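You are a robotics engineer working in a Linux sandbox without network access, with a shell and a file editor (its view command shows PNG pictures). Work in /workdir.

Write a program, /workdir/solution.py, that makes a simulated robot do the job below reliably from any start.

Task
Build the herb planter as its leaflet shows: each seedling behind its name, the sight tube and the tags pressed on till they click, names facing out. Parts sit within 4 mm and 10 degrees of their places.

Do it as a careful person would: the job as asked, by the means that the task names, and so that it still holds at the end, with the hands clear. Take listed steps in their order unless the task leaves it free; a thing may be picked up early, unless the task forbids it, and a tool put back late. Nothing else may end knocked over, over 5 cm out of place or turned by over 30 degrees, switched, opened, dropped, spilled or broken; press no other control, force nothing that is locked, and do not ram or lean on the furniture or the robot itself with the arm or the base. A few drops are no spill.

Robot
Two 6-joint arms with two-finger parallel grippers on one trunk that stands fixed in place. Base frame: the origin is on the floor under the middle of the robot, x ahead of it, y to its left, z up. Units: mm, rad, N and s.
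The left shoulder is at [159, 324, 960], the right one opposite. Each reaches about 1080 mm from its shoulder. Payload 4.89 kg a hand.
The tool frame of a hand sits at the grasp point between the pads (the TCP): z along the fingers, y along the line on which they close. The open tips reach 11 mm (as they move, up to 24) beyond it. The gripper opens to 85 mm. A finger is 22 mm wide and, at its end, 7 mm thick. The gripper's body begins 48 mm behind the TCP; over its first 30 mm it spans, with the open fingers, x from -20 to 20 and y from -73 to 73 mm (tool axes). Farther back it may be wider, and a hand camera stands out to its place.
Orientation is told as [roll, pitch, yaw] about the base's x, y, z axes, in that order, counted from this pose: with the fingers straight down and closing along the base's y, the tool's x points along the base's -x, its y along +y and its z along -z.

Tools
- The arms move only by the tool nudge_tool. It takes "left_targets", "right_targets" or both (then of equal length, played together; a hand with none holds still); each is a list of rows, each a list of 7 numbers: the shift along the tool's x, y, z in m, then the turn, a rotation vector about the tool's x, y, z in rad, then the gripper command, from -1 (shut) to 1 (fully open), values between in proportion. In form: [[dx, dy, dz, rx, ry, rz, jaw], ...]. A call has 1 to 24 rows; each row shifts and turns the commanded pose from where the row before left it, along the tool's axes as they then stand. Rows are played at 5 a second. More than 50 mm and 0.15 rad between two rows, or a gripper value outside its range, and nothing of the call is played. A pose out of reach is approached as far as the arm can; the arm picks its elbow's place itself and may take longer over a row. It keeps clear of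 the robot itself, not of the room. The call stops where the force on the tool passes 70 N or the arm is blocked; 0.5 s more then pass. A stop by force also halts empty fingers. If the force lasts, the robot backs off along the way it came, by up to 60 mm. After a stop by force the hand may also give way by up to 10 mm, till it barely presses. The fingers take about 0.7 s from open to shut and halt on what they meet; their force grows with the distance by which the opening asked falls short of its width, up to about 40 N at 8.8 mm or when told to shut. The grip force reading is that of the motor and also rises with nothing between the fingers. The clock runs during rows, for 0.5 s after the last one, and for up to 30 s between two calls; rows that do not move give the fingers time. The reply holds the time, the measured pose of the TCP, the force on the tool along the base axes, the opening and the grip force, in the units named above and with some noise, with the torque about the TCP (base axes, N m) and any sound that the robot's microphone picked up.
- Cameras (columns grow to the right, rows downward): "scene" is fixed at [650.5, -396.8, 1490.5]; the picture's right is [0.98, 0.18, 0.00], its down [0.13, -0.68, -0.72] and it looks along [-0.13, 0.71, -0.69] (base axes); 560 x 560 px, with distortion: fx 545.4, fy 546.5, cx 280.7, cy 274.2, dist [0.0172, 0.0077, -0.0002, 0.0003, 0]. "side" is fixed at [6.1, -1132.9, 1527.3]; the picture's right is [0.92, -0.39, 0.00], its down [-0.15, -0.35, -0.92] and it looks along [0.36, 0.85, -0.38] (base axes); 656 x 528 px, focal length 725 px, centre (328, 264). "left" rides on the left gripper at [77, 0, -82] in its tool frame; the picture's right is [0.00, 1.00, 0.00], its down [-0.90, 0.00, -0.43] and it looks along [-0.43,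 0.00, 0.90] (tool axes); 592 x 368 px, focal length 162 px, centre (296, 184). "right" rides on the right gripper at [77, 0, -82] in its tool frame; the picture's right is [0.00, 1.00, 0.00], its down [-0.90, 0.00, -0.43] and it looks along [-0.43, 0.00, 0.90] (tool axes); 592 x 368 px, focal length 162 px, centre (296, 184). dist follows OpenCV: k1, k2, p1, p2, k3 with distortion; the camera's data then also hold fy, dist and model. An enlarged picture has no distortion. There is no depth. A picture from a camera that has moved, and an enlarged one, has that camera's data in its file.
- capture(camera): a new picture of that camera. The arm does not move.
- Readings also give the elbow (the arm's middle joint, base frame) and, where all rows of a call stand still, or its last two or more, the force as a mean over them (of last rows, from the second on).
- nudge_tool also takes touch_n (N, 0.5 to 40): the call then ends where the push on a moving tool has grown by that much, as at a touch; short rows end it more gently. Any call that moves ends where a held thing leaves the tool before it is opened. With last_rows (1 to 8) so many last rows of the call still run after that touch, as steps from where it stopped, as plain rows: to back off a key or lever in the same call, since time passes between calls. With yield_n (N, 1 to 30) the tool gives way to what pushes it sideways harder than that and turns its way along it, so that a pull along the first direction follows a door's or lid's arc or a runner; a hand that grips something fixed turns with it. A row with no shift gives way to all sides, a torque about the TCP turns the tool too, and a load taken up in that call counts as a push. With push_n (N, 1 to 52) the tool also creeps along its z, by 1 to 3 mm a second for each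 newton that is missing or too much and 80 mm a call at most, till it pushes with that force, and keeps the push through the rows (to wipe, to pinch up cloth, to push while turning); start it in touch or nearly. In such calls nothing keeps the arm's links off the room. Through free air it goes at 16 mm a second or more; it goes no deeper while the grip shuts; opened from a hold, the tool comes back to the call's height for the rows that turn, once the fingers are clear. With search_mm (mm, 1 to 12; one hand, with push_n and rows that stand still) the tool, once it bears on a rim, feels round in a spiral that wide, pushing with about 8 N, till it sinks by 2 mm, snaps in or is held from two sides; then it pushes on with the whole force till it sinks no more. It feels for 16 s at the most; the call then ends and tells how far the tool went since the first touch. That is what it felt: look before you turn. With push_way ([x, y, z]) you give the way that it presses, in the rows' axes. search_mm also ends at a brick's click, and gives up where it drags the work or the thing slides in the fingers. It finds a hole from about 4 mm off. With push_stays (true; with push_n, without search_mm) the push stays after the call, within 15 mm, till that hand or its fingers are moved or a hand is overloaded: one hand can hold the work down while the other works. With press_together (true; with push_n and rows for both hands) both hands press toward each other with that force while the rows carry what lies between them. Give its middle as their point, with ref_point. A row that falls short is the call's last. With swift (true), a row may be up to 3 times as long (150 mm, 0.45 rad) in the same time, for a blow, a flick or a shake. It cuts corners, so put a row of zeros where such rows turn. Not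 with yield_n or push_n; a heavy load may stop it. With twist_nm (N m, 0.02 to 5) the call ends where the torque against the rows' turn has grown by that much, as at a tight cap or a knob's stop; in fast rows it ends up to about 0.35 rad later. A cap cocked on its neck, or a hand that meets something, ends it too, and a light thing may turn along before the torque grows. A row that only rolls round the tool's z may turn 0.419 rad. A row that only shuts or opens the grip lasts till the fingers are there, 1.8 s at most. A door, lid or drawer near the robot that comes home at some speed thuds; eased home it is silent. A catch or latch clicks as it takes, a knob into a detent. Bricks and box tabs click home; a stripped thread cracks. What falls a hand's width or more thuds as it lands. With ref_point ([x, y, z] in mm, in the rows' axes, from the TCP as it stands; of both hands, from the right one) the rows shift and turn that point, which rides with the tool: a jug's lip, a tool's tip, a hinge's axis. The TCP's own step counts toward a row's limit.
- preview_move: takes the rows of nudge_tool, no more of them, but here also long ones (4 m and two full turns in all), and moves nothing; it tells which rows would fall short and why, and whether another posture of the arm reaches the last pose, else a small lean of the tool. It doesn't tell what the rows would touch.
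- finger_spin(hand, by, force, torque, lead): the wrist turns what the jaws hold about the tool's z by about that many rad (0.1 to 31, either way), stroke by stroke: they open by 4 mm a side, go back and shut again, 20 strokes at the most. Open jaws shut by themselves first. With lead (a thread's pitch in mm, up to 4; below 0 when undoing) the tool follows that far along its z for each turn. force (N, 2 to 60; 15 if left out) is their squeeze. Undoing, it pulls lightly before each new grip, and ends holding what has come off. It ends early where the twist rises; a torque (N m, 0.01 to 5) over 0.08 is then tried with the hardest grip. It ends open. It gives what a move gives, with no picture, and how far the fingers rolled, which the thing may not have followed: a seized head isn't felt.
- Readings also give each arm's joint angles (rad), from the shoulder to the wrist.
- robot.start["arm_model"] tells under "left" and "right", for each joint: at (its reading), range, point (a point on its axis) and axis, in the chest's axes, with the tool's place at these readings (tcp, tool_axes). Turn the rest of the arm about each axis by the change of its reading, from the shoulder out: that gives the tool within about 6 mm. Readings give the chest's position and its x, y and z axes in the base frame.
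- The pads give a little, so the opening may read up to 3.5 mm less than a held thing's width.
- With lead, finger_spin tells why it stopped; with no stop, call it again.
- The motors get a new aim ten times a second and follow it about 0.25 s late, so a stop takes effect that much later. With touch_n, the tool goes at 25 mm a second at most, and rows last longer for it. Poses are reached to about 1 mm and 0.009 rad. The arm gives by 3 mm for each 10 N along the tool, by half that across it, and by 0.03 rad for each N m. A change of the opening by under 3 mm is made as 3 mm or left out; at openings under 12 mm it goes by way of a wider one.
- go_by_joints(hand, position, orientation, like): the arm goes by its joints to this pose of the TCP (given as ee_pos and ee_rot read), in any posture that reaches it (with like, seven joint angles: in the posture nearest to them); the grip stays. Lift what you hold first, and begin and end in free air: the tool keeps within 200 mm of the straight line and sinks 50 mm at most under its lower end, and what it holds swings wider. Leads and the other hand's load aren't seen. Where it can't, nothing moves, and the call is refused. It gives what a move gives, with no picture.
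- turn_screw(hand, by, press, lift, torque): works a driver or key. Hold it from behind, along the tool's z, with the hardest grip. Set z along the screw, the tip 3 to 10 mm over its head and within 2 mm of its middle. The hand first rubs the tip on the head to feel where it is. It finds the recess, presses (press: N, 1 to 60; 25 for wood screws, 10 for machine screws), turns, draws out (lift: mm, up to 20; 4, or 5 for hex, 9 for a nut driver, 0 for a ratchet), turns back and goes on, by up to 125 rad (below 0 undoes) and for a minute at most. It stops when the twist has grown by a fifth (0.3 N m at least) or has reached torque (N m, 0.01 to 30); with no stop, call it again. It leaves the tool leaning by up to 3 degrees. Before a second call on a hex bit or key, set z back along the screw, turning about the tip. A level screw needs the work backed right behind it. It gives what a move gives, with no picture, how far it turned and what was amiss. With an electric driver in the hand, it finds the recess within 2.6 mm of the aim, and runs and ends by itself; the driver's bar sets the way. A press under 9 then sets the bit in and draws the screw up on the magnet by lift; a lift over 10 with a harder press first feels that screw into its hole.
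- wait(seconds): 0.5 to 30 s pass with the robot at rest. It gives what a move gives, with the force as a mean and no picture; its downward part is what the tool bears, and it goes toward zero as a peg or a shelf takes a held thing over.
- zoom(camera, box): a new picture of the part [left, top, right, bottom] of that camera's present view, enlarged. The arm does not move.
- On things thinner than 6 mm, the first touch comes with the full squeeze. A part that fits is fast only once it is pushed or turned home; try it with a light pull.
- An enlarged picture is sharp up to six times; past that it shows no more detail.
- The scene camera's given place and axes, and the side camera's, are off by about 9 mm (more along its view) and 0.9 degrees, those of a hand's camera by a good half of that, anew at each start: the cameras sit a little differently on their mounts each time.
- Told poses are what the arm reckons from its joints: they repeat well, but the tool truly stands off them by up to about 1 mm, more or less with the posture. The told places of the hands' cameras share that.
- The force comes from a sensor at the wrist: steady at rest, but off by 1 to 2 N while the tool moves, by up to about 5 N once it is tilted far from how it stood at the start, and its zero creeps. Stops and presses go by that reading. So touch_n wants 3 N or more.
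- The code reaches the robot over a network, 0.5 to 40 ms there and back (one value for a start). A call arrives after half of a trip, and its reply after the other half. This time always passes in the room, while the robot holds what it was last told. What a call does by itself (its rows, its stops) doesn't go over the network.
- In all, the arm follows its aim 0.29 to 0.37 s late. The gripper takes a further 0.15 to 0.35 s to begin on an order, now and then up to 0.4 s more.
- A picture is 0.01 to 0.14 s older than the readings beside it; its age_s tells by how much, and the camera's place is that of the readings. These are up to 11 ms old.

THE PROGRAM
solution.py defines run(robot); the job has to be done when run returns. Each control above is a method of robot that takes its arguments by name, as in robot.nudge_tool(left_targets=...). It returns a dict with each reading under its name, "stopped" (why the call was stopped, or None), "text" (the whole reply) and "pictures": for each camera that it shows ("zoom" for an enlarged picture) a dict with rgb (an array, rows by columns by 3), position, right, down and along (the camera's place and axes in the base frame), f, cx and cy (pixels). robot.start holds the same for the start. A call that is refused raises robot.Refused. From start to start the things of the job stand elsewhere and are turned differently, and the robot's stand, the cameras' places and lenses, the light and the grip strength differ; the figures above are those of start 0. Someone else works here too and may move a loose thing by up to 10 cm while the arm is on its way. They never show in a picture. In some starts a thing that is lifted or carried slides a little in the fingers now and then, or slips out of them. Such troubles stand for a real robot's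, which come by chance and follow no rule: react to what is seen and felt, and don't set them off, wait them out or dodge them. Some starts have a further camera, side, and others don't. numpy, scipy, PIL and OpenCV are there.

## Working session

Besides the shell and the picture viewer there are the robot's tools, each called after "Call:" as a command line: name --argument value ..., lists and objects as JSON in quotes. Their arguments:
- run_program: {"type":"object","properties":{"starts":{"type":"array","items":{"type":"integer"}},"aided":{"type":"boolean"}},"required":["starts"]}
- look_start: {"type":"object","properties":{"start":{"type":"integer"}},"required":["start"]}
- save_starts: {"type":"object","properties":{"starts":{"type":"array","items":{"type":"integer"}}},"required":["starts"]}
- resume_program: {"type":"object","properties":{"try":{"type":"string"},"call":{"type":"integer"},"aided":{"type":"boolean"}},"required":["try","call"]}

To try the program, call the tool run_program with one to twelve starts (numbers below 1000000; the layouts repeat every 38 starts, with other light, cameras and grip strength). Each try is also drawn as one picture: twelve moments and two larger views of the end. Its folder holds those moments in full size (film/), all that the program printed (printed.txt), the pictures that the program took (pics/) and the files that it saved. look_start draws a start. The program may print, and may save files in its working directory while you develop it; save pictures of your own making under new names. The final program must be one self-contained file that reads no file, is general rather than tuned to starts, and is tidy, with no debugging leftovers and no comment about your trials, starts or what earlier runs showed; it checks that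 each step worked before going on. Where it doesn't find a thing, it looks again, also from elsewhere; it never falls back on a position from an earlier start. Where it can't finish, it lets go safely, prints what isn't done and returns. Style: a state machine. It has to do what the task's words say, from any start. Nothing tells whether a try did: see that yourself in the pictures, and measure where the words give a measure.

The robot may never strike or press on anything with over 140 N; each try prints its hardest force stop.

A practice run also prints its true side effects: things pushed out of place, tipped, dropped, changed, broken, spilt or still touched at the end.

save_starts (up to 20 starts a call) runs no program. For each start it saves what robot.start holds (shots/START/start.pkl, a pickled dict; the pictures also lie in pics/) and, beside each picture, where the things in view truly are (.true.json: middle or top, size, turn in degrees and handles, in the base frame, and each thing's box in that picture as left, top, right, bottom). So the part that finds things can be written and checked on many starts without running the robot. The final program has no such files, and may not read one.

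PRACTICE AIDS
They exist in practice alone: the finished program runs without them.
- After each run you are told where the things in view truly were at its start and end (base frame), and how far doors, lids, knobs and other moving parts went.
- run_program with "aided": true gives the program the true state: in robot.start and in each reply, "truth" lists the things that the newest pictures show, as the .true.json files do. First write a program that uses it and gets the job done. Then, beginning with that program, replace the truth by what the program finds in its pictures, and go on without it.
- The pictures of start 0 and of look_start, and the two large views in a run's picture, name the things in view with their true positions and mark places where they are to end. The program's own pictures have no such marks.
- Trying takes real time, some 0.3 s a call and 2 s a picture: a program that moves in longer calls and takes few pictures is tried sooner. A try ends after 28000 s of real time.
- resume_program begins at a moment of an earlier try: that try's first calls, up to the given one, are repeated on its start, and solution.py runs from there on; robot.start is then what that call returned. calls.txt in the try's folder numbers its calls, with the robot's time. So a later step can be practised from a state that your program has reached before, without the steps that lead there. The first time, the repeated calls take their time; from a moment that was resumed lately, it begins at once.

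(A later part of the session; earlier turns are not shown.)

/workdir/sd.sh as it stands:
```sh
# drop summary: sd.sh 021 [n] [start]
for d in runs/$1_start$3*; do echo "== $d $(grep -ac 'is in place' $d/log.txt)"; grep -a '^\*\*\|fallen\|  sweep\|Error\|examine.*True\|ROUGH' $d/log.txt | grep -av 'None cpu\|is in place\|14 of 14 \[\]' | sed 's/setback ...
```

View /workdir/v/a.png

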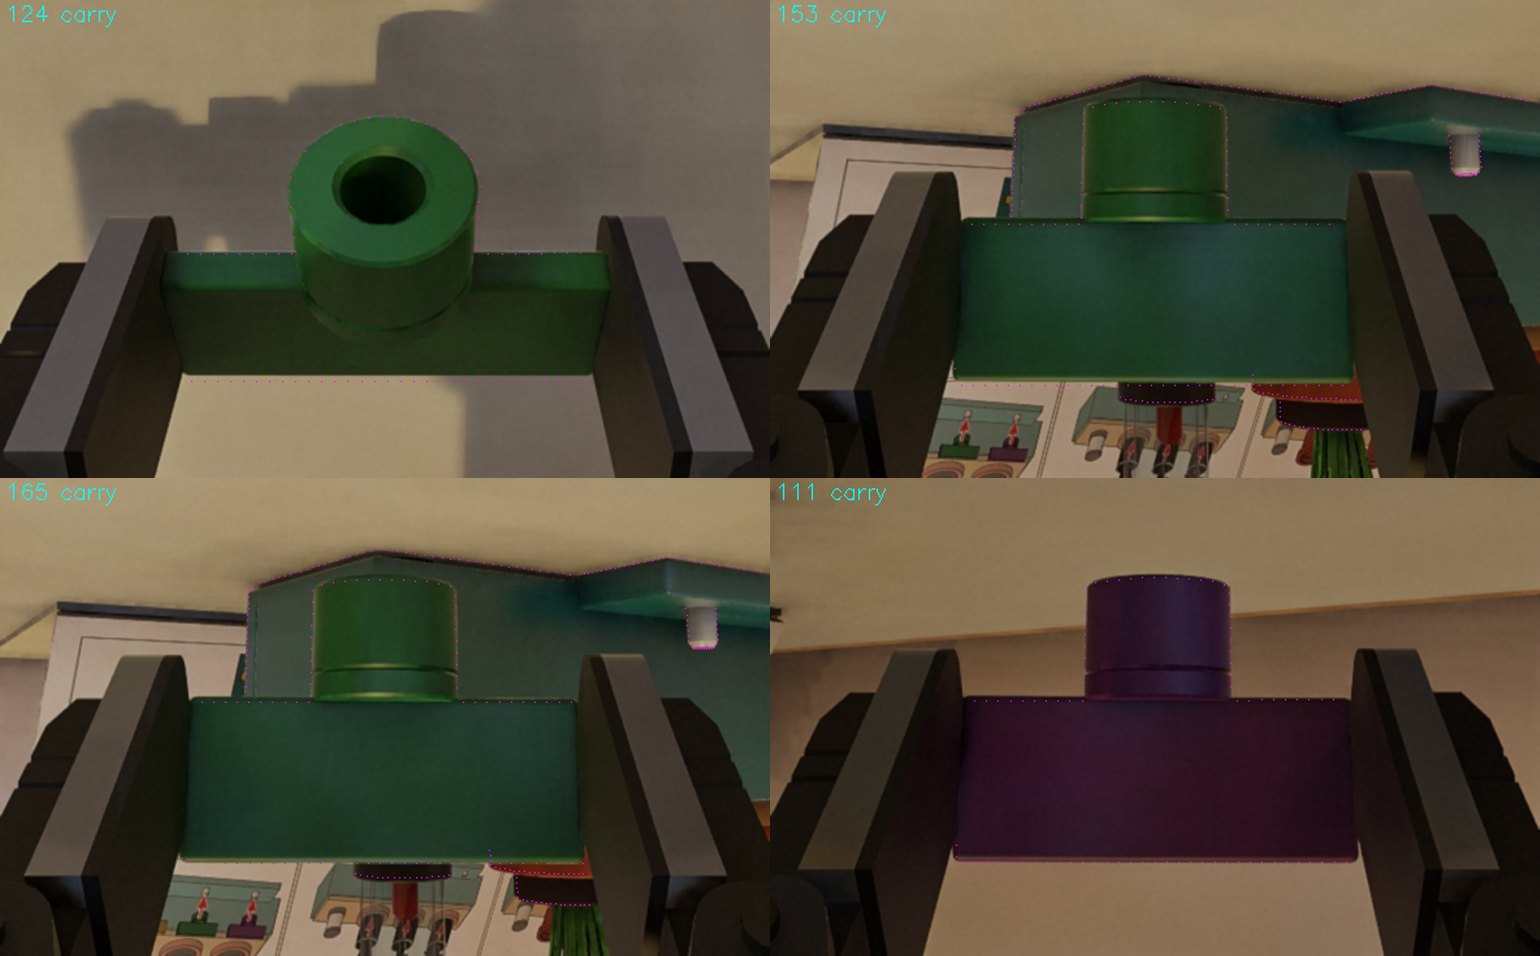

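```bash
cd /workdir && cp -r src src_027 && bash sd.sh 027 12; cat ed.py; grep -h "in_hand" runs/02[5-7]_start*/log.txt | awk '{print ($3=="NONE")?"NONE "$4:$3}' | sort | uniq -c | head -50
```

```text
== runs/027_start47 15
  sweep 14 of 14 [('purple tag', 0.65, [433.0, 136.0, 758.0]), ('yellow tag', 0.61, [398.0, 242.0, 758.0])]
  examine p17 purple tag True 0.75 [433. 136. 758.] err [-0.  -0.3  1.6] a180.0
  fallen? p18..21 yellow tag [398. 242.] 0.65 at [397. 242. 758.] tilt 0 err [ 0.4 -0.1  1.3] a0.3 cpu 3
216 s grasp: the wick isn't between the fingers
  sweep ['wick'] [('wick', 0.75, [416.0, 349.0, 754.0])]
1085 s the planter is built
== runs/027_start48 15
  sweep 14 of 14 [('basil', 0.65, [585.0, -0.0, 768.0])]
  examine p17 basil True 1.00 [585.  -0. 768.] err [ 1.  -0.5  0.5]
182 s grasp: the wick isn't between the fingers
  sweep ['wick'] [('wick', 0.78, [495.0, 149.0, 753.0])]
496 s grasp: the deck slipped
  sweep [] []
652 s carry: the tube slipped
  sweep ['tube'] [('tube', 0.77, [516.0, 383.0, 753.0])]
769 s carry: the tube has turned too far in the fingers
  sweep [] []
888 s carry: the tube has turned too far in the fingers
  sweep [] []
== runs/027_start49 13
410 s grasp: the tube isn't between the fingers
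  sweep ['tube'] [('tube', 0.79, [442.0, 521.0, 764.0])]
1013 s carry: the green tag has turned too far in the fingers
  sweep [] []
1129 s carry: the green tag has turned too far in the fingers
  sweep [] []
1288 s carry: the green tag isn't seen in the fingers
  sweep [] []
1410 s carry: the green tag isn't seen in the fingers
  sweep [] []
1531 s carry: the green tag isn't seen in the fingers
  sweep [] []
== runs/027_start55 15
1020 s the planter is built
== runs/027_start56 15
144 s grasp: the wick isn't between the fingers
  sweep ['wick'] [('wick', 0.91, [509.0, 538.0, 753.0])]
558 s carry: the tube has turned too far in the fingers
  sweep [] []
664 s carry: the tube slipped
  sweep ['tube'] [('tube', 0.78, [520.0, 451.0, 754.0])]
1434 s the planter is built
== runs/027_start59 15
1052 s the planter is built
== runs/027_start65 15
854 s carry: the purple tag has turned too far in the fingers
  sweep [] []
973 s carry: the purple tag has turned too far in the fingers
  sweep [] []
1366 s the planter is built
== runs/027_start80 15
152 s carry: the wick isn't seen in the fingers
  sweep [] []
891 s carry: the purple tag has turned too far in the fingers
  sweep [] []
1000 s carry: the purple tag has turned too far in the fingers
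  sweep [] []
1104 s carry: the purple tag slipped
  sweep ['purple tag'] [('purple tag', 0.93, [440.0, 423.0, 748.0])]
1446 s the planter is built
def sub(f,a,b):
    f='/workdir/src/'+f+'.py' if '.' not in f else '/workdir/'+f
    s=open(f).read();assert s.count(a)==1,(f,s.count(a),a);open(f,'w').write(s.replace(a,b))
def between(f,a,b,new):
    f='/workdir/src/'+f+'.py' if '.' not in f else '/workdir/'+f
    s=open(f).read();assert s.count(a)==1,(f,a);i=s.index(a);j=s.index(b,i+1) if b else len(s);open(f,'w').write(s[:i]+new+s[j:])
      1 0.54
      1 0.59
      1 0.63
      1 0.66
      1 0.68
      1 0.69
      4 0.70
      1 0.72
      3 0.73
      3 0.75
      5 0.76
      5 0.77
      2 0.78
      2 0.79
     11 0.80
      6 0.81
      7 0.82
     12 0.83
     18 0.84
     15 0.85
     28 0.86
     24 0.87
     23 0.88
     34 0.89
     35 0.90
     37 0.91
     38 0.92
     38 0.93
     34 0.94
     32 0.95
     34 0.96
     33 0.97
     55 0.98
     41 0.99
     95 1.00
      1 NONE 0.08
      1 NONE 0.41
      1 NONE 0.42
      1 NONE 0.45
      1 NONE 0.46
      2 NONE 0.47
      1 NONE 0.50
```

```bash
cd /workdir && cat src/a_geom.py src/b_kit.py src/e_arm.py
```

```text
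import copy
import functools
import itertools

import cv2
import numpy as np
from scipy import ndimage
from scipy.spatial.transform import Rotation

# ------------------------------------------------------------------ geometry
# Lengths are in mm and angles in rad. A pose is a 4 x 4 matrix.

rad, inverse = np.radians, np.linalg.inv
UP = np.array([0.0, 0.0, 1.0])


def shift(x=0.0, y=0.0, z=0.0):
    pose = np.eye(4)
    pose[:3, 3] = x, y, z
    return pose


def spin(x=0.0, y=0.0, z=0.0):
    """The pose that turns by the rotation vector (x, y, z)."""
    pose = np.eye(4)
    pose[:3, :3] = cv2.Rodrigues(np.array([x, y, z], float))[0]
    return pose


def apply(pose, points):
    return np.asarray(points, float) @ pose[:3, :3].T + pose[:3, 3]


def heading(vector):
    return float(np.arctan2(vector[1], vector[0]))


def wrap(angle):
    return (angle + np.pi) % (2 * np.pi) - np.pi


def rotation_vector(pose):
    return Rotation.from_matrix(pose[:3, :3]).as_rotvec()


def circle(radius, z, x=0.0, y=0.0, count=48):
    a = np.linspace(0, 2 * np.pi, count, endpoint=False)
    return np.stack([x + radius * np.cos(a), y + radius * np.sin(a), np.full(count, float(z))], 1)


class Round:
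    """A convex solid of revolution, given by the (radius, z) corners of its profile."""

    def __init__(self, colour, *profile, x=0.0, y=0.0):
        self.colour, self.x, self.y = colour, x, y
        self.vertices = np.vstack([circle(r, z, x, y) for r, z in profile])
        self.radius = max(r for r, _ in profile)
        self.low, self.high = profile[0][1], profile[-1][1]

    def skin(self):
        levels = np.linspace(self.low, self.high, int((self.high - self.low) / 20) + 2)
        return np.vstack([circle(self.radius, z, self.x, self.y, 10) for z in levels])

    def distance(self, p):
        side = np.hypot(p[:, 0] - self.x, p[:, 1] - self.y) - self.radius
        end = np.maximum(self.low - p[:, 2], p[:, 2] - self.high)
        return np.minimum(np.maximum(side, end), 0) + np.hypot(np.maximum(side, 0), np.maximum(end, 0))


class Block:
    """A box, given by its ranges along x, y and z."""

    def __init__(self, colour, *ranges):
        self.colour = colour
        self.vertices = np.array(list(itertools.product(*ranges)), float)
        self.middle, self.half = np.mean(ranges, 1), np.ptp(ranges, axis=1) / 2

    def skin(self):
        return self.middle + list(itertools.product(*(np.linspace(-h, h, int(h / 10) + 2) for h in self.half)))

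    def distance(self, p):
        d = np.abs(p - self.middle) - self.half
        return np.minimum(d.max(1), 0) + np.linalg.norm(np.maximum(d, 0), axis=1)


class Flat:
    """A convex patch of print, given by its (x, y) corners."""

    def __init__(self, colour, *corners):
        self.colour, self.vertices = colour, np.c_[np.array(corners, float), np.zeros(len(corners))]

    def skin(self):
        return self.vertices
# ------------------------------------------------------------------- the kit
# A part's frame lies in the middle of its foot, with z up. On the trough and the
# deck x points to the float's end; the shelf and the names are on the -y side.

STATIONS = (-94.0, -28.0, 38.0)     # pegs and holes along the trough
GAUGE = 102.0                       # the float's ring and the deck's bushing
SHELF_PEGS = -55.0
FLOOR, POT_FOOT, DECK_FOOT, RIM, DECK_TOP = 7.8, 32.8, 58.0, 63.5, 71.3     # heights in the planter
HERBS = ("basil", "coriander", "chive")
TAGS = ("purple tag", "green tag", "yellow tag")
FOLIAGE = Round(None, (8, 55), (22, 72), (22, 102))


class Shape:
    """What a kind of part looks like and how it can rest on the table."""

    def __init__(self, pieces, rims=(), holes=(), lying=(), round_=True, body=None, snags=(), contrast=0.5, seen=0.4):
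        self.pieces = pieces        # convex solids; those with no colour only hide things
        self.body = body or pieces  # convex solids that block the robot and its sight
        self.snags = list(snags)    # further ones that only the fingers need to mind
        self.contrast = contrast    # the step in log colour at which one of its edges counts in full
        self.seen = seen            # standing, it is there if this share of its edges shows
        self.rims = rims            # further convex outlines that show from above, by their corners
        self.holes = holes          # round solids that are cut out of the body
        self.lying = [rad(a) for a in lying]
        self.round = round_
        self.solid = np.vstack([p.vertices for p in pieces if p.colour])
        self.middle = np.array([0, 0, self.solid[:, 2].max() / 2])
        corners = np.vstack([p.vertices for p in pieces])
        self.extent = np.linalg.norm(corners - self.middle, axis=1).max()
        self.colour = next(p.colour for p in pieces if p.colour)
        self.skin = np.vstack([p.skin() for p in self.body])

    def resting(self, x, y, level, yaw=0.0, tip=0.0):
        """The pose with the middle over (x, y), tipped about its x, lying on that level."""
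        pose = shift(x, y) @ spin(z=yaw) @ spin(x=tip) @ shift(*-self.middle)
        return shift(z=level - apply(pose, self.solid)[:, 2].min()) @ pose

    def squeezed(self, way, width):
        """A copy that is pressed to a width along a direction."""
        other, loss = copy.deepcopy(self), max(0, 1 - width / np.ptp(self.solid @ way))
        for vertices in [piece.vertices for piece in other.pieces] + other.rims:
            vertices -= loss * np.outer((vertices - self.middle) @ way, way)
        return other


def trough_walls(thickness, height):
    return [Block(None, (-134.7, 134.7), np.sort([side, side - np.copysign(thickness, side)]), (0, height))
            for side in (-34.7, 34.7)] \
        + [Block(None, np.sort([end, end - np.copysign(thickness, end)]), (-34.7, 34.7), (0, height))
           for end in (-134.7, 134.7)]


def make_shapes():
    opening = np.array([(-131.5, -31.5, 63.5), (131.5, -31.5, 63.5), (131.5, 31.5, 63.5), (-131.5, 31.5, 63.5)])
    shelf = Block("teal", (-122.1, 65.8), (-67.8, -34.7), (0, 8))
    pegs = [np.vstack([circle(4, foot, x, y), circle(4, top - 2, x, y), circle(2.7, top, x, y)])
            for x in STATIONS for y, foot, top in ((0, 7.8, 25), (SHELF_PEGS, 8, 20.8))]
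    pegs += [peg[-48:] for peg in pegs] + [circle(13.6, 14, GAUGE), circle(17, 14, GAUGE)]
    snags = [Round(None, (4, 0), (4, top), x=x, y=y) for x in STATIONS for y, top in ((0, 25), (SHELF_PEGS, 20.8))] \
        + [Round(None, (17, 0), (17, 14), x=GAUGE), Block(None, (-134.7, 134.7), (-34.7, 34.7), (0, 7.5)), *trough_walls(6.6, DECK_FOOT)]
    seedling = Shape([Round("dark", (15.5, 0), (17.8, 11), (17.8, 55)), FOLIAGE], rims=[circle(17.8, 55)], lying=[90])
    shapes = {
        "trough": Shape([Block("teal", (-134.7, 134.7), (-34.7, 34.7), (0, 63.5)), shelf],
                        rims=[opening, *pegs], round_=False, body=trough_walls(3.2, RIM) + [shelf], snags=snags),
        "deck": Shape([Block("wood", (-130.9, 130.9), (-30.9, 30.9), (0, 13.3)),
                       Round(None, (8.5, 13.3), (8.5, 22.3), x=GAUGE)],
                      rims=[circle(22.4, 13.3, x) for x in STATIONS] + [circle(8.5, 22.3, GAUGE), circle(5.3, 22.3, GAUGE)],
                      holes=[Round(None, (22.4, -30), (22.4, 40), x=x) for x in STATIONS], round_=False, seen=0.6),
        "wick": Shape([Round("dark", (10.9, 0), (10.9, 24.9))], rims=[circle(4.4, 24.9), circle(10.9, 24.9)],
                      lying=[90], seen=0.72),
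        "float": Shape([Round("red", (3.3, 20.3), (3.3, 84.5)), Round("white", (13, 0), (13, 20.3))],
                       lying=[90, 98.5], contrast=0.2),
        "tube": Shape([Round("dark", (13.4, 0), (13.4, 9.3)), Round("dark", (12.2, 40.4), (12.2, 45.8))],
                      rims=[circle(13.4, 9.3), circle(12.2, 45.8)], lying=[91.7], body=[Round(None, (13.4, 0), (13.4, 45.8))]),
        "pot": Shape([Round("clay", (20.8, 0), (22.5, 39.1)), Round("clay", (25.9, 39.1), (25.9, 49.7))],
                     rims=[circle(18.65, 49.7), circle(25.9, 49.7)], lying=[82.6]),
    }
    shapes.update({herb: seedling for herb in HERBS})
    for tag in TAGS:
        colour = tag.split()[0]
        shapes[tag] = Shape([Round(colour, (9.5, 0), (9.5, 14.2)), Block(colour, (-24.5, 24.5), (-2.3, 2.3), (14.5, 33.8))],
                            lying=[108], round_=False)
    return shapes


SHAPES = make_shapes()
KIT = {"wick": 3, "float": 1, "deck": 1, "tube": 1, "pot": 3, **{kind: 1 for kind in HERBS + TAGS}}


def family(kind):
    return "seedling" if kind in HERBS else kind.split()[-1]


class Part:
    def __init__(self, kind, pose, score=1.0):
        self.kind, self.shape, self.pose, self.score = kind, SHAPES[kind], pose, score
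        self.read = False       # whether it is known on which face a tag bears its name

    @property
    def middle(self):
        return apply(self.pose, self.shape.middle)

    @property
    def upright(self):
        return self.pose[2, 2] > 0.9

    @property
    def headed(self):
        """Whether it matters which way it is turned on the table."""
        return not (self.shape.round and abs(self.pose[2, 2]) > 0.9)

    @property
    def end_for_end(self):
        return self.pose @ shift(*self.shape.middle) @ spin(y=np.pi) @ shift(*-self.shape.middle)

    @property
    def outline(self):
        return apply(self.pose, self.shape.solid)

    def distance(self, points):
        local = apply(inverse(self.pose), points)
        return np.min([piece.distance(local) for piece in self.shape.pieces], 0)

    def gap(self, points, snags=False):
        local = apply(inverse(self.pose), points)
        solid = np.min([piece.distance(local) for piece in self.shape.body + self.shape.snags * snags], 0)
        return np.max([solid, *(-hole.distance(local) for hole in self.shape.holes)], 0)


# ------------------------------------------------------------------ the hand

TOOL_DOWN = np.diag([-1.0, 1.0, -1.0, 1.0])
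CAMERA_IN_TOOL = shift(77, 0, -82) @ spin(y=rad(-25.53)) @ spin(z=np.pi / 2)
CAMERA_SIZE = np.array([592.0, 368.0])
CAMERA_FOCUS = 161.6
FULL_OPENING = 85.0


def tip_reach(opening):
    """How far the fingertips reach beyond the TCP; they swing on links."""
    return np.sqrt(57.5 ** 2 - (opening / 2 - 5.7) ** 2) - 33.2


def finger_links(opening):
    """The bars of one finger as (y, z) of both ends, half thickness and half width."""
    y, tip = opening / 2, tip_reach(opening)
    knuckle = np.interp(opening, (0, 36, 60, 85), (56.6, 62, 64, 63.7)), np.interp(opening, (0, 85), (-63, -89))
    return [((y + 3.5, tip - 3.5), (y + 3.5, tip - 36), 3.5, 11),
            ((y + 10, tip - 10), (y + 10, tip - 40), 3.5, 7),
            ((y + 8.5, tip - 45), (y + 27, tip - 51), 6, 14),
            ((y + 27, tip - 51), knuckle, 6, 14),
            ((y + 8.5, tip - 45), (13.3, -79), 6, 19.5)]


def hand_solids(opening):
    """Convex pieces of the fingers and the palm in the tool's frame."""
    solids = [Block(None, (-20, 20), (-30, 30), (-75, -48)).vertices]
    for *ends, thick, wide in finger_links(opening):
        bar = np.array([(x, y + dy, z + dz) for y, z in ends for x in (-wide, wide)
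                        for dy in (-thick, thick) for dz in (-thick, thick)])
        solids += [bar, bar * (1, -1, 1)]
    return solids


@functools.lru_cache(None)
def hand_balls(opening):
    """Rows of (x, y, z, radius) that fill the gripper and its camera, in the tool's frame."""
    balls = [(x, opening / 2 + y, tip_reach(opening), 0) for x in (-11, 11) for y in (0, 7)]
    for start, end, thick, wide in finger_links(opening):
        along = np.linspace(start, end, int(np.hypot(*np.subtract(end, start)) / (1.8 * thick)) + 2)
        across = np.linspace(thick - wide, wide - thick, int((wide - thick) / (1.1 * thick)) + 2)
        balls += [(x, y, z, thick) for y, z in along for x in across]
    balls += [(0, 12, -66, 20), (0, 15, -100, 32), (-43, 7, -95, 16), (-43, 7, -110, 16)]
    balls += [(x, -y, z, r) for x, y, z, r in balls]
    return np.array(balls + [(0, 0, -122, 40), (50, 0, -112, 13), (77, 0, -100, 21)], float)
# ------------------------------------------------------------------- the arm
# The left arm does all the work. Its joints are, from the shoulder out: swing,
# upper arm, elbow, wrist pitch, wrist side and roll.

ARM_BASE = np.array([60.0, 420.0, 960.0])
UPPER_ARM, FOREARM, WRIST, HAND = 425.0, 392.0, 100.0, 242.1
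JOINT_RANGES = np.array([(-1.7, 1.7), (-1.66, 1.95), (0.15, 2.86), (-1.15, 4.76), (0.25, 2.9), (-3.05, 3.05)])


def arm_frames(joints):
    """For rows of joint angles: the tool's poses, and the arm's points and directions."""
    swing, upper, elbow, pitch, side, roll = (column[:, None] for column in np.atleast_2d(joints).T)
    ahead = np.c_[np.cos(swing), -np.sin(swing), 0 * swing]
    left = np.c_[np.sin(swing), np.cos(swing), 0 * swing]
    knee = ARM_BASE - 7 * left + UPPER_ARM * (np.sin(upper) * ahead + np.cos(upper) * UP)
    wrist = knee + FOREARM * (np.sin(upper + elbow) * ahead + np.cos(upper + elbow) * UP)
    link = np.cos(upper + elbow - pitch) * ahead - np.sin(upper + elbow - pitch) * UP
    z = np.sin(side) * np.cross(left, link) - np.cos(side) * left
    x = np.sin(roll) * np.cross(z, link) - np.cos(roll) * link
    centre = wrist - 127 * left + WRIST * link
    tools = np.tile(np.eye(4), (len(z), 1, 1))
    tools[:, :3] = np.stack([x, np.cross(z, x), z, centre + HAND * z], 2)
    return tools, (knee, wrist, centre, left, link, z)


def joints_for(tools, spare=0.11):
    """The joint angles for an array of tool poses; nan where a joint would have less than spare left of its range."""
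    tools = np.reshape(tools, (-1, 4, 4))
    x, z = tools[:, :3, 0], tools[:, :3, 2]
    centre = tools[:, :3, 3] - HAND * z - ARM_BASE
    with np.errstate(invalid="ignore", divide="ignore"):
        swing = -np.arctan2(centre[:, 1], centre[:, 0]) - np.arcsin(134 / np.hypot(centre[:, 0], centre[:, 1]))
        ahead = np.c_[np.cos(swing), -np.sin(swing), 0 * swing]
        left = np.c_[np.sin(swing), np.cos(swing), 0 * swing]
        link = np.cross(z, left)
        link /= np.linalg.norm(link, axis=1, keepdims=True)
        wrist = centre - WRIST * link
        out, up = (wrist * ahead).sum(1), wrist[:, 2]
        elbow = np.arccos((out ** 2 + up ** 2 - UPPER_ARM ** 2 - FOREARM ** 2) / (2 * UPPER_ARM * FOREARM))
        upper = np.arctan2(out, up) - np.arctan2(FOREARM * np.sin(elbow), UPPER_ARM + FOREARM * np.cos(elbow))
        pitch = upper + elbow - np.arctan2(-link[:, 2], (link * ahead).sum(1))
        side = np.arccos(np.clip(-(z * left).sum(1), -1, 1))
        roll = np.arctan2((x * np.cross(z, link)).sum(1), -(x * link).sum(1))
        joints = np.c_[swing, upper, elbow, pitch, side, roll]
        joints[~((joints > JOINT_RANGES[:, 0] + spare) & (joints < JOINT_RANGES[:, 1] - spare)).all(1)] = np.nan
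    return joints


def arm_balls(joints):
    """For rows of joint angles: the middles of balls that fill the arm, and their radii."""
    knee, wrist, centre, left, link, z = arm_frames(joints)[1]
    balls = [(knee - way * left, 58) for way in (20, 80, 140)]
    balls += [(knee + share * (wrist - knee), 50) for share in np.linspace(0.15, 0.9, 8)]
    balls += [(wrist, 71)] + [(wrist - way * left, 45) for way in (45, 85, 127)]
    balls += [(centre - way * link, 43) for way in (-10, 50, 110)]
    balls += [(centre + way * z, 43) for way in (-20, 40, 80)]
    return np.stack([middle for middle, _ in balls], 1), np.array([radius for _, radius in balls])


class Arm:
    """Moves the left hand through tool poses and keeps the newest readings."""

    def __init__(self, robot):
        self.robot, self.reading = robot, robot.start
        self.opening = FULL_OPENING

    def tool(self, hand="left"):
        pose = shift(*self.reading[hand + "_ee_pos"])
        pose[:3, :3] = Rotation.from_euler("xyz", self.reading[hand + "_ee_rot"]).as_matrix()
        return pose @ TOOL_DOWN

    @property
    def joints(self):
        return np.delete(self.reading["left_joint angles"], 2)

    @property
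    def width(self):
        return float(self.reading["left_opening"])

    @property
    def clicked(self):
        sounds = [line for line in self.reading["text"].splitlines() if line.startswith("heard")]
        return any("snap" in line or "click" in line for line in sounds)

    @property
    def slipped(self):
        """Whether the last move ended as the hold gave out. A light hold on felt may only seem to."""
        return "left the tool" in (self.reading["stopped"] or "")

    def play(self, poses, hand="left", **options):
        """Runs through poses that lie a row apart; returns why that was stopped, or None."""
        jaw = 2 * self.opening / FULL_OPENING - 1 if hand == "left" else 1.0
        for first in range(0, len(poses), 24):
            chain = [self.tool(hand), *poses[first:first + 24]]
            steps = [inverse(a) @ b for a, b in zip(chain, chain[1:])]
            rows = [[*(step[:3, 3] / 1000).tolist(), *rotation_vector(step).tolist(), jaw] for step in steps]
            self.reading = self.robot.nudge_tool(**{hand + "_targets": rows}, **options)
            if self.reading["stopped"]:
                return self.reading["stopped"]
        return None

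    def retrace(self, poses):
        """Goes back along the poses that it was running through when it was stopped."""
        reached = int(np.linalg.norm((np.array(poses) - self.tool())[:, :3] * (300, 300, 300, 1), axis=(1, 2)).argmin())
        for pose in poses[max(0, reached - 3):reached][::-1]:
            self.line(pose)

    def line(self, goal, step=30.0, hand="left", **options):
        """Goes straight to a pose, step mm a row; returns why that was stopped, or None."""
        for _ in range(5):
            stopped = self.play(line_between(self.tool(hand), goal, step), hand, **options)
            if not self.slipped:
                break
        return stopped

    def settle(self, goal):
        """Takes out what is left of the way to a near pose."""
        for _ in range(3):
            rest = inverse(self.tool()) @ goal
            if np.linalg.norm(rest[:3, 3]) < 0.2 and np.linalg.norm(rotation_vector(rest)) < 0.002:
                break
            self.play(line_between(self.tool(), goal, 10.0) + [goal])

    def grip(self, opening):
        self.opening = float(np.clip(opening, 0, FULL_OPENING))
        for _ in range(4):
            if not self.play([self.tool()] * 3):
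                break

    def rest(self, seconds=0.5):
        self.reading = self.robot.wait(seconds=seconds)


def line_between(start, goal, step):
    """Poses along the straight way from one pose to another, the last included."""
    way, turn = goal[:3, 3] - start[:3, 3], rotation_vector(inverse(start) @ goal)
    count = int(max(np.linalg.norm(way) / step, np.linalg.norm(turn) / (0.003 * step))) + 1
    return [shift(*way * share) @ start @ spin(*turn * share) for share in np.arange(1, count + 1) / count]


def swing_between(start, goal):
    """Joint angles along the straight way in joint space, a row apart, gentle at both ends."""
    tools = arm_frames(np.linspace(start, goal, 12))[0]
    steps = inverse(tools[:-1]) @ tools[1:]
    way = np.linalg.norm(steps[:, :3, 3], axis=1).max() * 11
    turn = Rotation.from_matrix(steps[:, :3, :3]).magnitude().max() * 11
    count = int(max(way / 42, turn / 0.13)) + 1
    shares = np.cumsum([0.5] + [1.0] * (count - 1) + [0.5]) / count
    return start + shares[:, None] * (goal - start)
```

```bash
cd /workdir && cat src/d_survey.py
```

```text
# ------------------------------------------------------------- the work place

NEXT_DOOR = 692.0   # this far from the table's left edge, beyond a tape, another kit begins
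SHEET = Block(None, (-3, 300), (-212, 212), (-5, 1))
SHEET_STAND = Block(None, (15, 200), (-212, 212), (0, 12))
SHEET_SLOPE = spin(y=rad(-62))
SHAPES["leaflet"] = Shape([    # the planter from above, its shelf, and the planter from the front
    Flat("print", (36, -191), (82, -191), (82, -11), (36, -11)),
    Flat("print", (12, -146), (36, -146), (36, -19), (12, -19)),
    Flat("print", (62, 162), (75, 150), (58, 40), (27, 41), (14, 50), (14, 82), (25, 160)),
], round_=False)


class Room:
    """The table, the walls behind and beside it, the leaflet on its stand, and the kit next door."""

    def __init__(self, front, left, level):
        self.front, self.left, self.level = front, left, level
        self.leaflet = shift(front + 400, left - 345, level)    # the middle of its lower edge
        self.leaflet_home = self.leaflet                        # where it stood at first
        self.headroom = 78.0                                    # the height kept over the other kit
        self.width = 700.0                                      # of the part of the table that is searched

    def with_leaflet_slid(self, way):
        other = copy.copy(self)
        other.leaflet = self.leaflet @ shift(y=way)
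        return other

    def leaflet_gap(self, points):
        local = apply(inverse(self.leaflet), points)
        return np.minimum(SHEET.distance(apply(inverse(SHEET_SLOPE), local)), SHEET_STAND.distance(local))

    def distance(self, points):
        x, y, z = points.T
        beyond = y - self.left + NEXT_DOOR
        ahead = apply(inverse(self.leaflet_home @ SHEET_SLOPE), points)[:, 2]
        corners = [(x - 215, z - 810, 0 * x),                               # the robot's stand
                   (beyond, z - self.level - self.headroom, 0 * x),         # the other kit
                   (beyond + 25, z - self.level - 280, ahead - 20)]         # its leaflet
        return np.min([*np.linalg.norm(np.maximum(corners, 0), axis=1), self.leaflet_gap(points),
                       self.left + 12 - y, self.front + 680 - x], 0)

    def holds(self, points, margin=0.0):
        """Which points lie over the kit's part of the table, off the leaflet."""
        points = np.atleast_2d(points)
        x, y = points[:, 0] - self.front, self.left - points[:, 1]
        local = apply(inverse(self.leaflet), points)
        under_leaflet = (local[:, 0] > -margin) & (np.abs(local[:, 1]) < 205 + margin)
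        return (x > margin) & (x < 580 - margin) & (y > margin) & (y < self.width - margin) & ~under_leaflet

    def in_sight(self, view, point):
        """Whether a point is in a picture, and not behind the leaflet."""
        return view.shows(view.project(point)[0]) and self.leaflet_gap(np.linspace(point, view.pose[:3, 3], 80)[4:]).min() > 0


def plan_view(view, image, xs, ys, level):
    """An image as it lies on a level, rows along x and columns along y; nan where it isn't seen."""
    x, y = np.meshgrid(xs, ys, indexing="ij")
    pixels = view.project(np.stack([x, y, np.full(x.shape, level)], -1))[0]
    seen = view.shows(pixels)
    values = sample(image, pixels)
    return np.where(seen if values.ndim == 2 else seen[..., None], values, np.nan)


def find_table(view, level):
    """The table's front and left edges from its wooden border; also sets the camera's white."""
    top = plan_view(view, view.rgb, np.arange(480, 700, 5), np.arange(-100, 500, 5), level)
    view.camera.white = np.nanpercentile(top.reshape(-1, 3), 65, axis=0)
    xs, ys = np.arange(200, 900, 2.0), np.arange(-200, 950, 2.0)
    wood = np.nan_to_num(plan_view(view, view.tint("wood"), xs, ys, level))
    pale = np.nan_to_num(plan_view(view, view.tint("pale"), xs, ys, level))
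    ahead = (ys > -100) & (ys < 480)
    border, inside = wood[:, ahead].mean(1), pale[:, ahead].mean(1)
    rows = range(8, len(xs) - 130)
    merits = [border[i - 6:i].mean() + inside[i:i + 20].mean() - inside[i - 6:i].mean() for i in rows]
    row = rows[int(np.argmax(merits))]
    border = wood[row:row + 130].mean(0)
    columns = range(int(np.searchsorted(ys, 400)), len(ys) - 8)
    contrasts = [border[i:i + 5].mean() - border[i - 8:i - 1].mean() for i in columns]
    column = columns[int(np.argmax(contrasts))]
    if max(merits) < 0.9 or max(contrasts) < 0.15:
        return None
    return Room(xs[row] - 15, ys[column] + 14, level)


def find_leaflet(views, room):
    """Places the leaflet by the drawings along its lower edge; tells whether they were seen."""
    poses = [room.leaflet @ spin(z=rad(a)) @ SHEET_SLOPE for a in range(-6, 7, 2)]
    score, pose = search(views, SHAPES["leaflet"], poses, grid(90, 5), 4.0)
    sheet = Part("leaflet", pose)
    refine(views, sheet, (), (6, 4, 2.5, 1.6))
    if score > 0.45:
        room.leaflet = sheet.pose @ inverse(SHEET_SLOPE)
    return score > 0.45


def seeds(views, room, colour, height, size):
    """Places on the table where a patch of a colour, at least size mm thick, is seen."""
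    places = []
    for view in views:
        scale = view.focus / (view.pose[2, 3] - room.level)
        mask = (view.tint(colour) > 0.5).astype(np.uint8)
        depth = cv2.distanceTransform(mask, cv2.DIST_L2, 3)
        window = int(12 * scale) * 2 + 1
        tops = (depth >= ndimage.maximum_filter(depth, window)) & (depth > size * scale / 2)
        pixels = np.argwhere(tops)[:, ::-1].astype(float)
        pixels = pixels[view.shows(pixels)]
        points = view.ground(pixels, room.level + height)
        places += list(points[room.holds(points, -10)])
    kept = []
    for place in places:
        if all(np.linalg.norm(place - other) > 12 for other in kept):
            kept.append(place)
    return kept


def find_board(views, room, kind, heights=(0,)):
    """The trough or the deck: the biggest patch of its colour, then its outline, either way round.

    With more heights than one it may lie on other things, and aslant."""
    shape, free = SHAPES[kind], {"rise": 20, "tilt": 0.2} if len(heights) > 1 else {}
    xs, ys = room.front + np.arange(18, 400, 3.0), room.left - np.arange(18, 690, 3.0)
    level = room.level + np.mean(heights) + shape.middle[2]
    layers = np.nan_to_num([plan_view(view, view.tint(shape.colour), xs, ys, level) for view in views])
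    mask = ndimage.binary_closing(layers.max(0) > 0.8, iterations=2)
    mask = ndimage.binary_opening(ndimage.binary_fill_holes(mask), iterations=4)
    labels, count = ndimage.label(mask)
    if not count:
        return None
    cells = np.argwhere(labels == 1 + np.bincount(labels.ravel())[1:].argmax())
    points = np.c_[xs[cells[:, 0]], ys[cells[:, 1]]]
    x, y = points.mean(0)
    yaw = heading(np.linalg.svd(points - (x, y), full_matrices=False)[2][0])
    ways = []
    for half, height in itertools.product((0, np.pi), heights):
        poses = [shape.resting(x, y, room.level + height, yaw + half + rad(a)) for a in (-6, -3, 0, 3, 6)]
        score, pose = search(views, shape, poses, grid(32, 4), 5.0)
        way = Part(kind, pose)
        refine(views, way, (), (14, 9) * bool(free) + (6, 4, 2.5, 1.3, 1.0), **free)
        way.score = evidence(views, way, (), 5.0) + evidence(views, way)
        if score > 0.25 and way.score > 0.7:
            ways.append(way)
    return max(ways, key=lambda way: way.score, default=None)


def attitudes(shape, place, level, lying):
    """The poses that a part may rest in at a place: standing, or on its side."""
    if not lying:
        return [shape.resting(*place[:2], level, yaw) for yaw in ([0] if shape.round else np.arange(12) * np.pi / 12)]
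    return [shape.resting(*place[:2], level, yaw, tip) for yaw in np.arange(18) * np.pi / 9 for tip in shape.lying]


def locate(views, room, kind, place, lying, others):
    """The best fitting part of a kind near a place; its score tells how well its colour and its edges show."""
    shape, radius = SHAPES[kind], 30 if family(kind) in ("seedling", "float", "pot") else 21
    near = [view for view in views if room.in_sight(view, np.array([*place[:2], room.level + 15]))]
    if not near:
        return None
    score, pose = search(near, shape, attitudes(shape, place, room.level, lying), grid(radius, 3), 2.5)
    if score < 0.25:
        return None
    part = Part(kind, pose)
    turns = (0,) if shape.round and not lying else (-8, -4, 0, 4, 8)
    poses = [turn_about(part, pose, 0, 0, 0, rad(a)) for a in turns]
    score, part.pose = search(near, shape, poses, grid(3, 1), 1.6)
    if score < 0.3:
        return None
    refine(near, part, others)
    part.score = (score + evidence(near, part, others)) / 2
    return part


def foliage(views, part):
    """How much purple leaf, green, and broad green leaf a seedling shows, as shares of its crown's outline."""
    shares = []
    for view in views:
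        crown = apply(part.pose, np.vstack([circle(13, 72), circle(15, 98)]))
        pixels, scale = view.project(crown)
        if view.shows(pixels).mean() > 0.9:
            zone = view.cover([crown]) > 0
            green = (view.tint("green") > 0.5).astype(np.uint8)
            lit = green & (view.rgb[..., 1] > 0.5 * view.camera.white[1])
            shares.append([view.tint("purple")[zone].mean(), green[zone].mean(), lit[zone].mean()])
    return np.median(shares, 0) if shares else np.zeros(3)


SEEDS = {"wick": (13, 10), "tube": (20, 4), "float": (50, 3), "pot": (35, 8), "seedling": (28, 12), "tag": (12, 3)}
SURE = 0.66     # a part found with a lower score needs a closer look


def repeats(part, mistakes):
    return part.score < SURE and any(np.linalg.norm(part.middle - other.middle) < 12 for other in mistakes)


def find_parts(views, room, wanted, fixed, mistakes):
    """Looks for the wanted numbers of parts of each kind, off the fixed parts and unlike earlier mistakes."""
    def candidates(kind, lying):
        height, size = SEEDS[family(kind)]
        places = seeds(views, room, SHAPES[kind].colour, min(height, 15) if lying else height, size)
        places = [p for p in places if all(other.distance(p[None])[0] > 0 for other in fixed)]
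        if lying:
            places = [p for p in places if all(other.score < SURE or other.distance(p[None])[0] > 3 for other in taken)]
        parts = filter(None, (locate(views, room, kind, place, lying, fixed) for place in places))
        return [part for part in parts if part.score > 0.41 and room.holds(part.middle)[0] and not repeats(part, mistakes)]

    def choose(pool):
        chosen, left = [], dict(counts)
        for part in sorted(pool, key=lambda p: -p.score):
            core = apply(part.pose, part.shape.solid * (0.6, 0.6, 1))
            if left[part.kind] and all(other.distance(core).min() > 0 and np.linalg.norm(other.middle - part.middle) > 20
                                       for other in chosen + list(fixed)):
                chosen.append(part)
                left[part.kind] -= 1
        return chosen

    herbs = [herb for herb in HERBS if wanted.get(herb)]
    counts = {kind: count for kind, count in wanted.items() if count and kind not in HERBS and kind != "deck"}
    if herbs:
        counts[herbs[0]] = len(herbs)
    pool = [part for kind in counts for part in candidates(kind, False)]
    taken = choose(pool)
    for kind, count in counts.items():
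        if sum(part.kind == kind and part.score > 0.75 for part in taken) < count or kind in TAGS + ("tube",):
            pool += candidates(kind, True)
    taken = choose(pool)
    for part in taken:
        refine(views, part, taken + list(fixed))
    name_seedlings(views, [part for part in taken if part.kind in HERBS], herbs)
    return taken


def colour_clouds(views, room, colour, radius, place, others):
    """Clouds of points near a place, round each of which the pictures show a ball of a colour that no known part has."""
    steps = np.arange(-92, 93, 4.0)
    cells = np.stack(np.meshgrid(place[0] + steps, place[1] + steps, room.level + np.arange(3, 130, 4.0), indexing="ij"), -1)
    known = [apply(part.pose, piece.vertices) for part in others for piece in part.shape.pieces if piece.colour == colour]
    votes = np.zeros(cells.shape[:3])
    for view in views:
        patches = ndimage.binary_fill_holes((view.tint(colour) > 0.4) & (view.cover(known, 1.0) == 0))
        pixels, scale = view.project(cells)
        depth = sample(cv2.distanceTransform(patches.astype(np.uint8), cv2.DIST_L2, 3), pixels) / scale
        votes += view.shows(pixels) * np.minimum(depth / radius, 1)
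    inside = votes > 0.5 * len(views) - 0.4
    if not inside.any():
        return []
    inside[inside] = np.min([part.gap(cells[inside], True) for part in others], 0) > 0
    labels, count = ndimage.label(inside)
    clouds = [labels == 1 + index for index in np.argsort(-ndimage.maximum(votes, labels, np.arange(count) + 1))[:5]]
    return [cells[cloud][np.argsort(-votes[cloud])[:300]] for cloud in clouds]


def examine(views, part, others):
    """Whether close pictures from several sides show a part about where it is guessed to be; fits it there."""
    if part.kind in HERBS and part.upright:
        return sum(plug_shows(view, part, others) for view in views) > 1
    refine(views, part, others, (4, 2.5, 1.5, 1.2, 1.0), 4)
    return confirm(views, part, others) and part.score > SURE


def find_fallen(views, room, kind, place, others, mistakes):
    """A part in any attitude near a place, on the table or on other parts; or None."""
    shape = SHAPES[kind]
    cores = [piece for piece in shape.pieces if piece.colour == shape.colour and isinstance(piece, Round)]
    slants = np.arccos(np.linspace(1, -1, 90))
    poses = [spin(z=2.4 * k) @ spin(x=slant) @ spin(z=roll) @ shift(z=-(core.low + core.high) / 2)
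             for k, slant in enumerate(slants) for core in cores
             for roll in ([0] if shape.round else np.arange(6) * np.pi / 6)]
    radius, found = 0.7 * min(cores[0].radius, 0.7 * (cores[0].high - cores[0].low)), []
    for cloud in colour_clouds(views, room, shape.colour, radius, place, others):
        middle = cloud.mean(0)
        guesses = [search(views, shape, [shift(*middle) @ pose], cloud - middle, 2.5) for pose in poses]
        for score, pose in sorted(guesses, key=lambda guess: -guess[0])[:8]:
            part = Part(kind, pose)
            refine(views, part, others, (6, 4, 2.5, 1.5, 1.2, 1.0), 10, 0.3)
            part.score = (evidence(views, part, others) + evidence(views, part, others, 1.6)) / 2
            inner = 0.7 * part.outline + 0.3 * part.middle
            free = np.min([inner[:, 2] - room.level, *(other.gap(inner) for other in others)], 0) > 0
            if part.score > 0.5 and free.mean() > 0.7 and not repeats(part, mistakes):
                found.append(part)
    part = max(found, key=lambda part: part.score, default=None)
    if part and kind == "wick" and part.pose[2, 2] < 0:     # its ends are alike
        part.pose = part.end_for_end
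    if part:
        up = part.pose[2 if part.headed else 0, :2]     # as with any part on its side, y is to point upward
        part.pose = part.pose @ spin(z=heading(up) - np.pi / 2 if shape.round else np.pi * (up[1] < 0))
    return part


def name_seedlings(views, seedlings, herbs):
    """Basil is purple, coriander has broad light leaves and chives have thin dark ones.

    The leaves also tell which way round a seedling lies."""
    merits = []
    for seedling in seedlings:
        turned = Part(seedling.kind, seedling.end_for_end)
        if not seedling.upright and foliage(views, turned)[:2].sum() > foliage(views, seedling)[:2].sum():
            seedling.pose = turned.pose
        purple, green, broad = foliage(views, seedling)
        merits.append({"basil": 2 * purple - green, "coriander": green / 2 + 2 * (broad - 0.2),
                       "chive": green / 2 - 2 * (broad - 0.2)})
    names = max(itertools.permutations(herbs, len(seedlings)), key=lambda order: sum(m[h] for m, h in zip(merits, order)))
    for seedling, name in zip(seedlings, names):
        seedling.kind = name
```

```bash
cd /workdir && for s in 48 56 65 80; do echo "== $s"; grep -B6 -A1 -E "turned too far|isn't seen" runs/027_start$s/log.txt | cut -c1-150; done
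```

```text
== 48
  sweep ['tube'] [('tube', 0.77, [516.0, 383.0, 753.0])]
  plan #518 tube [516. 383.] stage tilt 38>54 open 48 merit 6.4 cpu 0.4
     p89 track tube 0.83 moved [-0.   0.3 -0. ] err [ 0.7 -0.2  0.5] a89.1
     p90 track tube 0.80 moved [ 0.1  0.1 -0. ] err [ 0.9 -0.1  0.5] a89.4
     p91 in_hand 0.93 d [-0.1 -0.1  0.1] [ 0.   0.2 -0. ] y-0.1 w22.4 err [ 0.2 -0.4 -0.3] a89.3
     p92 in_hand 0.91 d [-0.6 -0.5 -0.5] [-0.   1.9  0. ] y-0.6 w22.1 err [ 1.9 -0.1  0.7]
** 769 s setback in carry: the tube has turned too far in the fingers
     #549 {'touch_n': 3} TOUCH [] off [-133.1  -80.9   12.4] F [1.6, -0.2, 0.8] w 22.1
  sweep [] []
  plan #600 tube [515. 384.] stage tilt 38>54 open 48 merit 6.4 cpu 0.4
     p101 track tube 0.85 moved [ 0.1 -0.3 -0. ] err [0.2 0.4 0.5] a88.9
     p102 track tube 0.81 moved [ 0.4 -0.1 -0. ] err [0.6 0.3 0.5] a89.5
     p103 in_hand 1.00 d [-2.3 -0.   4.3] [ 0.   2.1 -0. ] y-0.0 w22.1 err [-0.7  0.1 -1.1] a87.8
     p104 in_hand 0.89 d [-0.4  0.1 -0.3] [-0.   0.1  0. ] y0.0 w22.1 err [1.3 1.1 0.5]
** 888 s setback in carry: the tube has turned too far in the fingers
     #631 {'touch_n': 3} TOUCH [] off [-134.4  -80.9   12.8] F [1.4, -1.0, 2.0] w 22.1
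== 56
** 526 s the deck is in place
  plan #378 tube [512. 455.] stage tilt 0>0 open 48 merit 7.9 cpu 0.4
     p67 track tube 0.99 moved [-0.1  0.4 -0. ] err [-1.2 -0.5  0.7] a0.5
     p68 track tube 0.92 moved [ 0.2 -0.1 -0. ] err [-1.  -0.5  0.7] a0.4
     p69 in_hand 1.00 d [-0.1  0.1 -0.8] [0.  0.4 0. ] y0.1 w22.8 err [-0.7 -0.7  0.8] a51.6
     p70 in_hand 1.00 d [-0. -0.  0.] [-0.   0.1  0. ] y0.1 w22.8 err [-0.9 -0.4 -0.3] a55.9
** 558 s setback in carry: the tube has turned too far in the fingers
     #407 {'touch_n': 3} TOUCH [] off [ 15.3 -18.8   0.4] F [-0.9, 0.0, 0.7] w 22.8
== 65
** 816 s the chive is in place
  plan #586 purple tag [351. 267.] stage tilt 0>0 open 71 merit 7.2 cpu 0.3
     p103 track purple tag 0.98 moved [0.3 0.2 0. ] err [-1.5 -0.3  0.5] a1.0
     p104 track purple tag 0.95 moved [ 0.2 -0.  -0. ] err [-1.3 -0.4  0.5] a1.1
     p105 in_hand 1.00 d [ 0.  -0.  -0.3] [-0.   0.2  0. ] y-0.0 w49.9 err [-0.6 -0.2  0.1] a1.6
     p106 in_hand 1.00 d [ 0.  -0.  -0.7] [-0.   2.2  0. ] y-0.0 w49.9 err [-0.8 -0.9 -0. ] a1.5
** 854 s setback in carry: the purple tag has turned too far in the fingers
     #617 {'touch_n': 3} TOUCH [] off [-115.6 -125.2    1. ] F [0.5, -0.9, 1.6] w 49.9
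  sweep [] []
  plan #668 purple tag [351. 266.] stage tilt 0>0 open 71 merit 7.8 cpu 0.2
     p115 track purple tag 0.98 moved [ 0.2  0.2 -0. ] err [-0.7  0.3  0.5] a1.0
     p116 track purple tag 0.89 moved [-0.3  0.4 -0. ] err [-1.   0.6  0.5] a1.0
     p117 in_hand 1.00 d [-0.8 -0.1  0.3] [-0.   0.3 -0. ] y-0.1 w49.9 err [-0.7 -0.1 -0.8] a0.6
     p118 in_hand 1.00 d [-0. -0. -0.] [-0.   0.3 -0. ] y-0.2 w49.9 err [-0.2  0.1 -0.4] a0.3
** 973 s setback in carry: the purple tag has turned too far in the fingers
     #699 {'touch_n': 3} TOUCH [] off [-115.9 -125.7   -0.4] F [0.5, -1.4, 0.1] w 49.9
== 80
     p15 track wick 0.98 moved [-0.1 -0.   0. ] err [-1.3 -0.5 -0.4]
     #96 {} the held thing left the tool []  F [0.3, -0.1, 0.3] w 21.1
     p16 in_hand 0.99 d [-0.1  0.1 -0.8] [ 0.  -0.2 -0. ] y0.1 w19.5 err [-1.  -0.5 -1. ]
     #101 {} the held thing left the tool ['heard: thud'] off [-171.  -194.2  112.8] F [-0.4, -0.2, -0.1] w 18.4
     p17 in_hand NONE 0.08 err [ 27.8  17.4 119.4]
     hidden? wick False
** 152 s setback in carry: the wick isn't seen in the fingers
     #110 {'touch_n': 3} TOUCH [] off [-199.  -211.7    3.3] F [0.4, -0.3, 1.9] w 18.4
--
** 858 s the chive is in place
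  plan #637 purple tag [408. 187.] stage tilt 0>0 open 71 merit 7.7 cpu 0.2
     p110 track purple tag 0.88 moved [ 0.3 -0.3  0. ] err [-1.  -0.   0.3] a1.0
     p111 track purple tag 0.97 moved [-0.2 -0.1 -0. ] err [-1.2 -0.1  0.3] a1.0
     p112 in_hand 1.00 d [-0.8  0.1  0. ] [ 0. -0. -0.] y0.1 w49.9 err [-0.9  0.2 -0.8] a1.0
     p113 in_hand 1.00 d [ 0.  0. -0.] [-0. -0.  0.] y0.1 w49.9 err [-0.8 -0.7 -0.5] a1.0
** 891 s setback in carry: the purple tag has turned too far in the fingers
     #668 {'touch_n': 3} TOUCH [] off [ -1.7 -68.1  -0.1] F [1.0, -0.2, 0.8] w 49.9
  sweep [] []
  plan #719 purple tag [450. 487.] stage tilt 0>0 open 71 merit 7.9 cpu 0.2
     p122 track purple tag 0.92 moved [ 0.3 -0.3 -0. ] err [-1.2 -0.7  0.4] a1.5
     p123 track purple tag 0.98 moved [-0.7  0.1 -0. ] err [-1.9 -0.6  0.4] a1.5
     p124 in_hand 1.00 d [ 0.   0.  -0.8] [-0. -0.  0.] y0.0 w49.9 err [-1.7 -0.7  0.6] a2.5
     p125 in_hand 1.00 d [ 0.   0.  -0.2] [-0.  2.  0.] y0.0 w49.9 err [-0.2 -2.   0.2] a3.9
** 1000 s setback in carry: the purple tag has turned too far in the fingers
     #750 {'touch_n': 3} TOUCH [] off [ -2.1 -68.6   1.3] F [1.0, -0.2, 0.8] w 49.9
```

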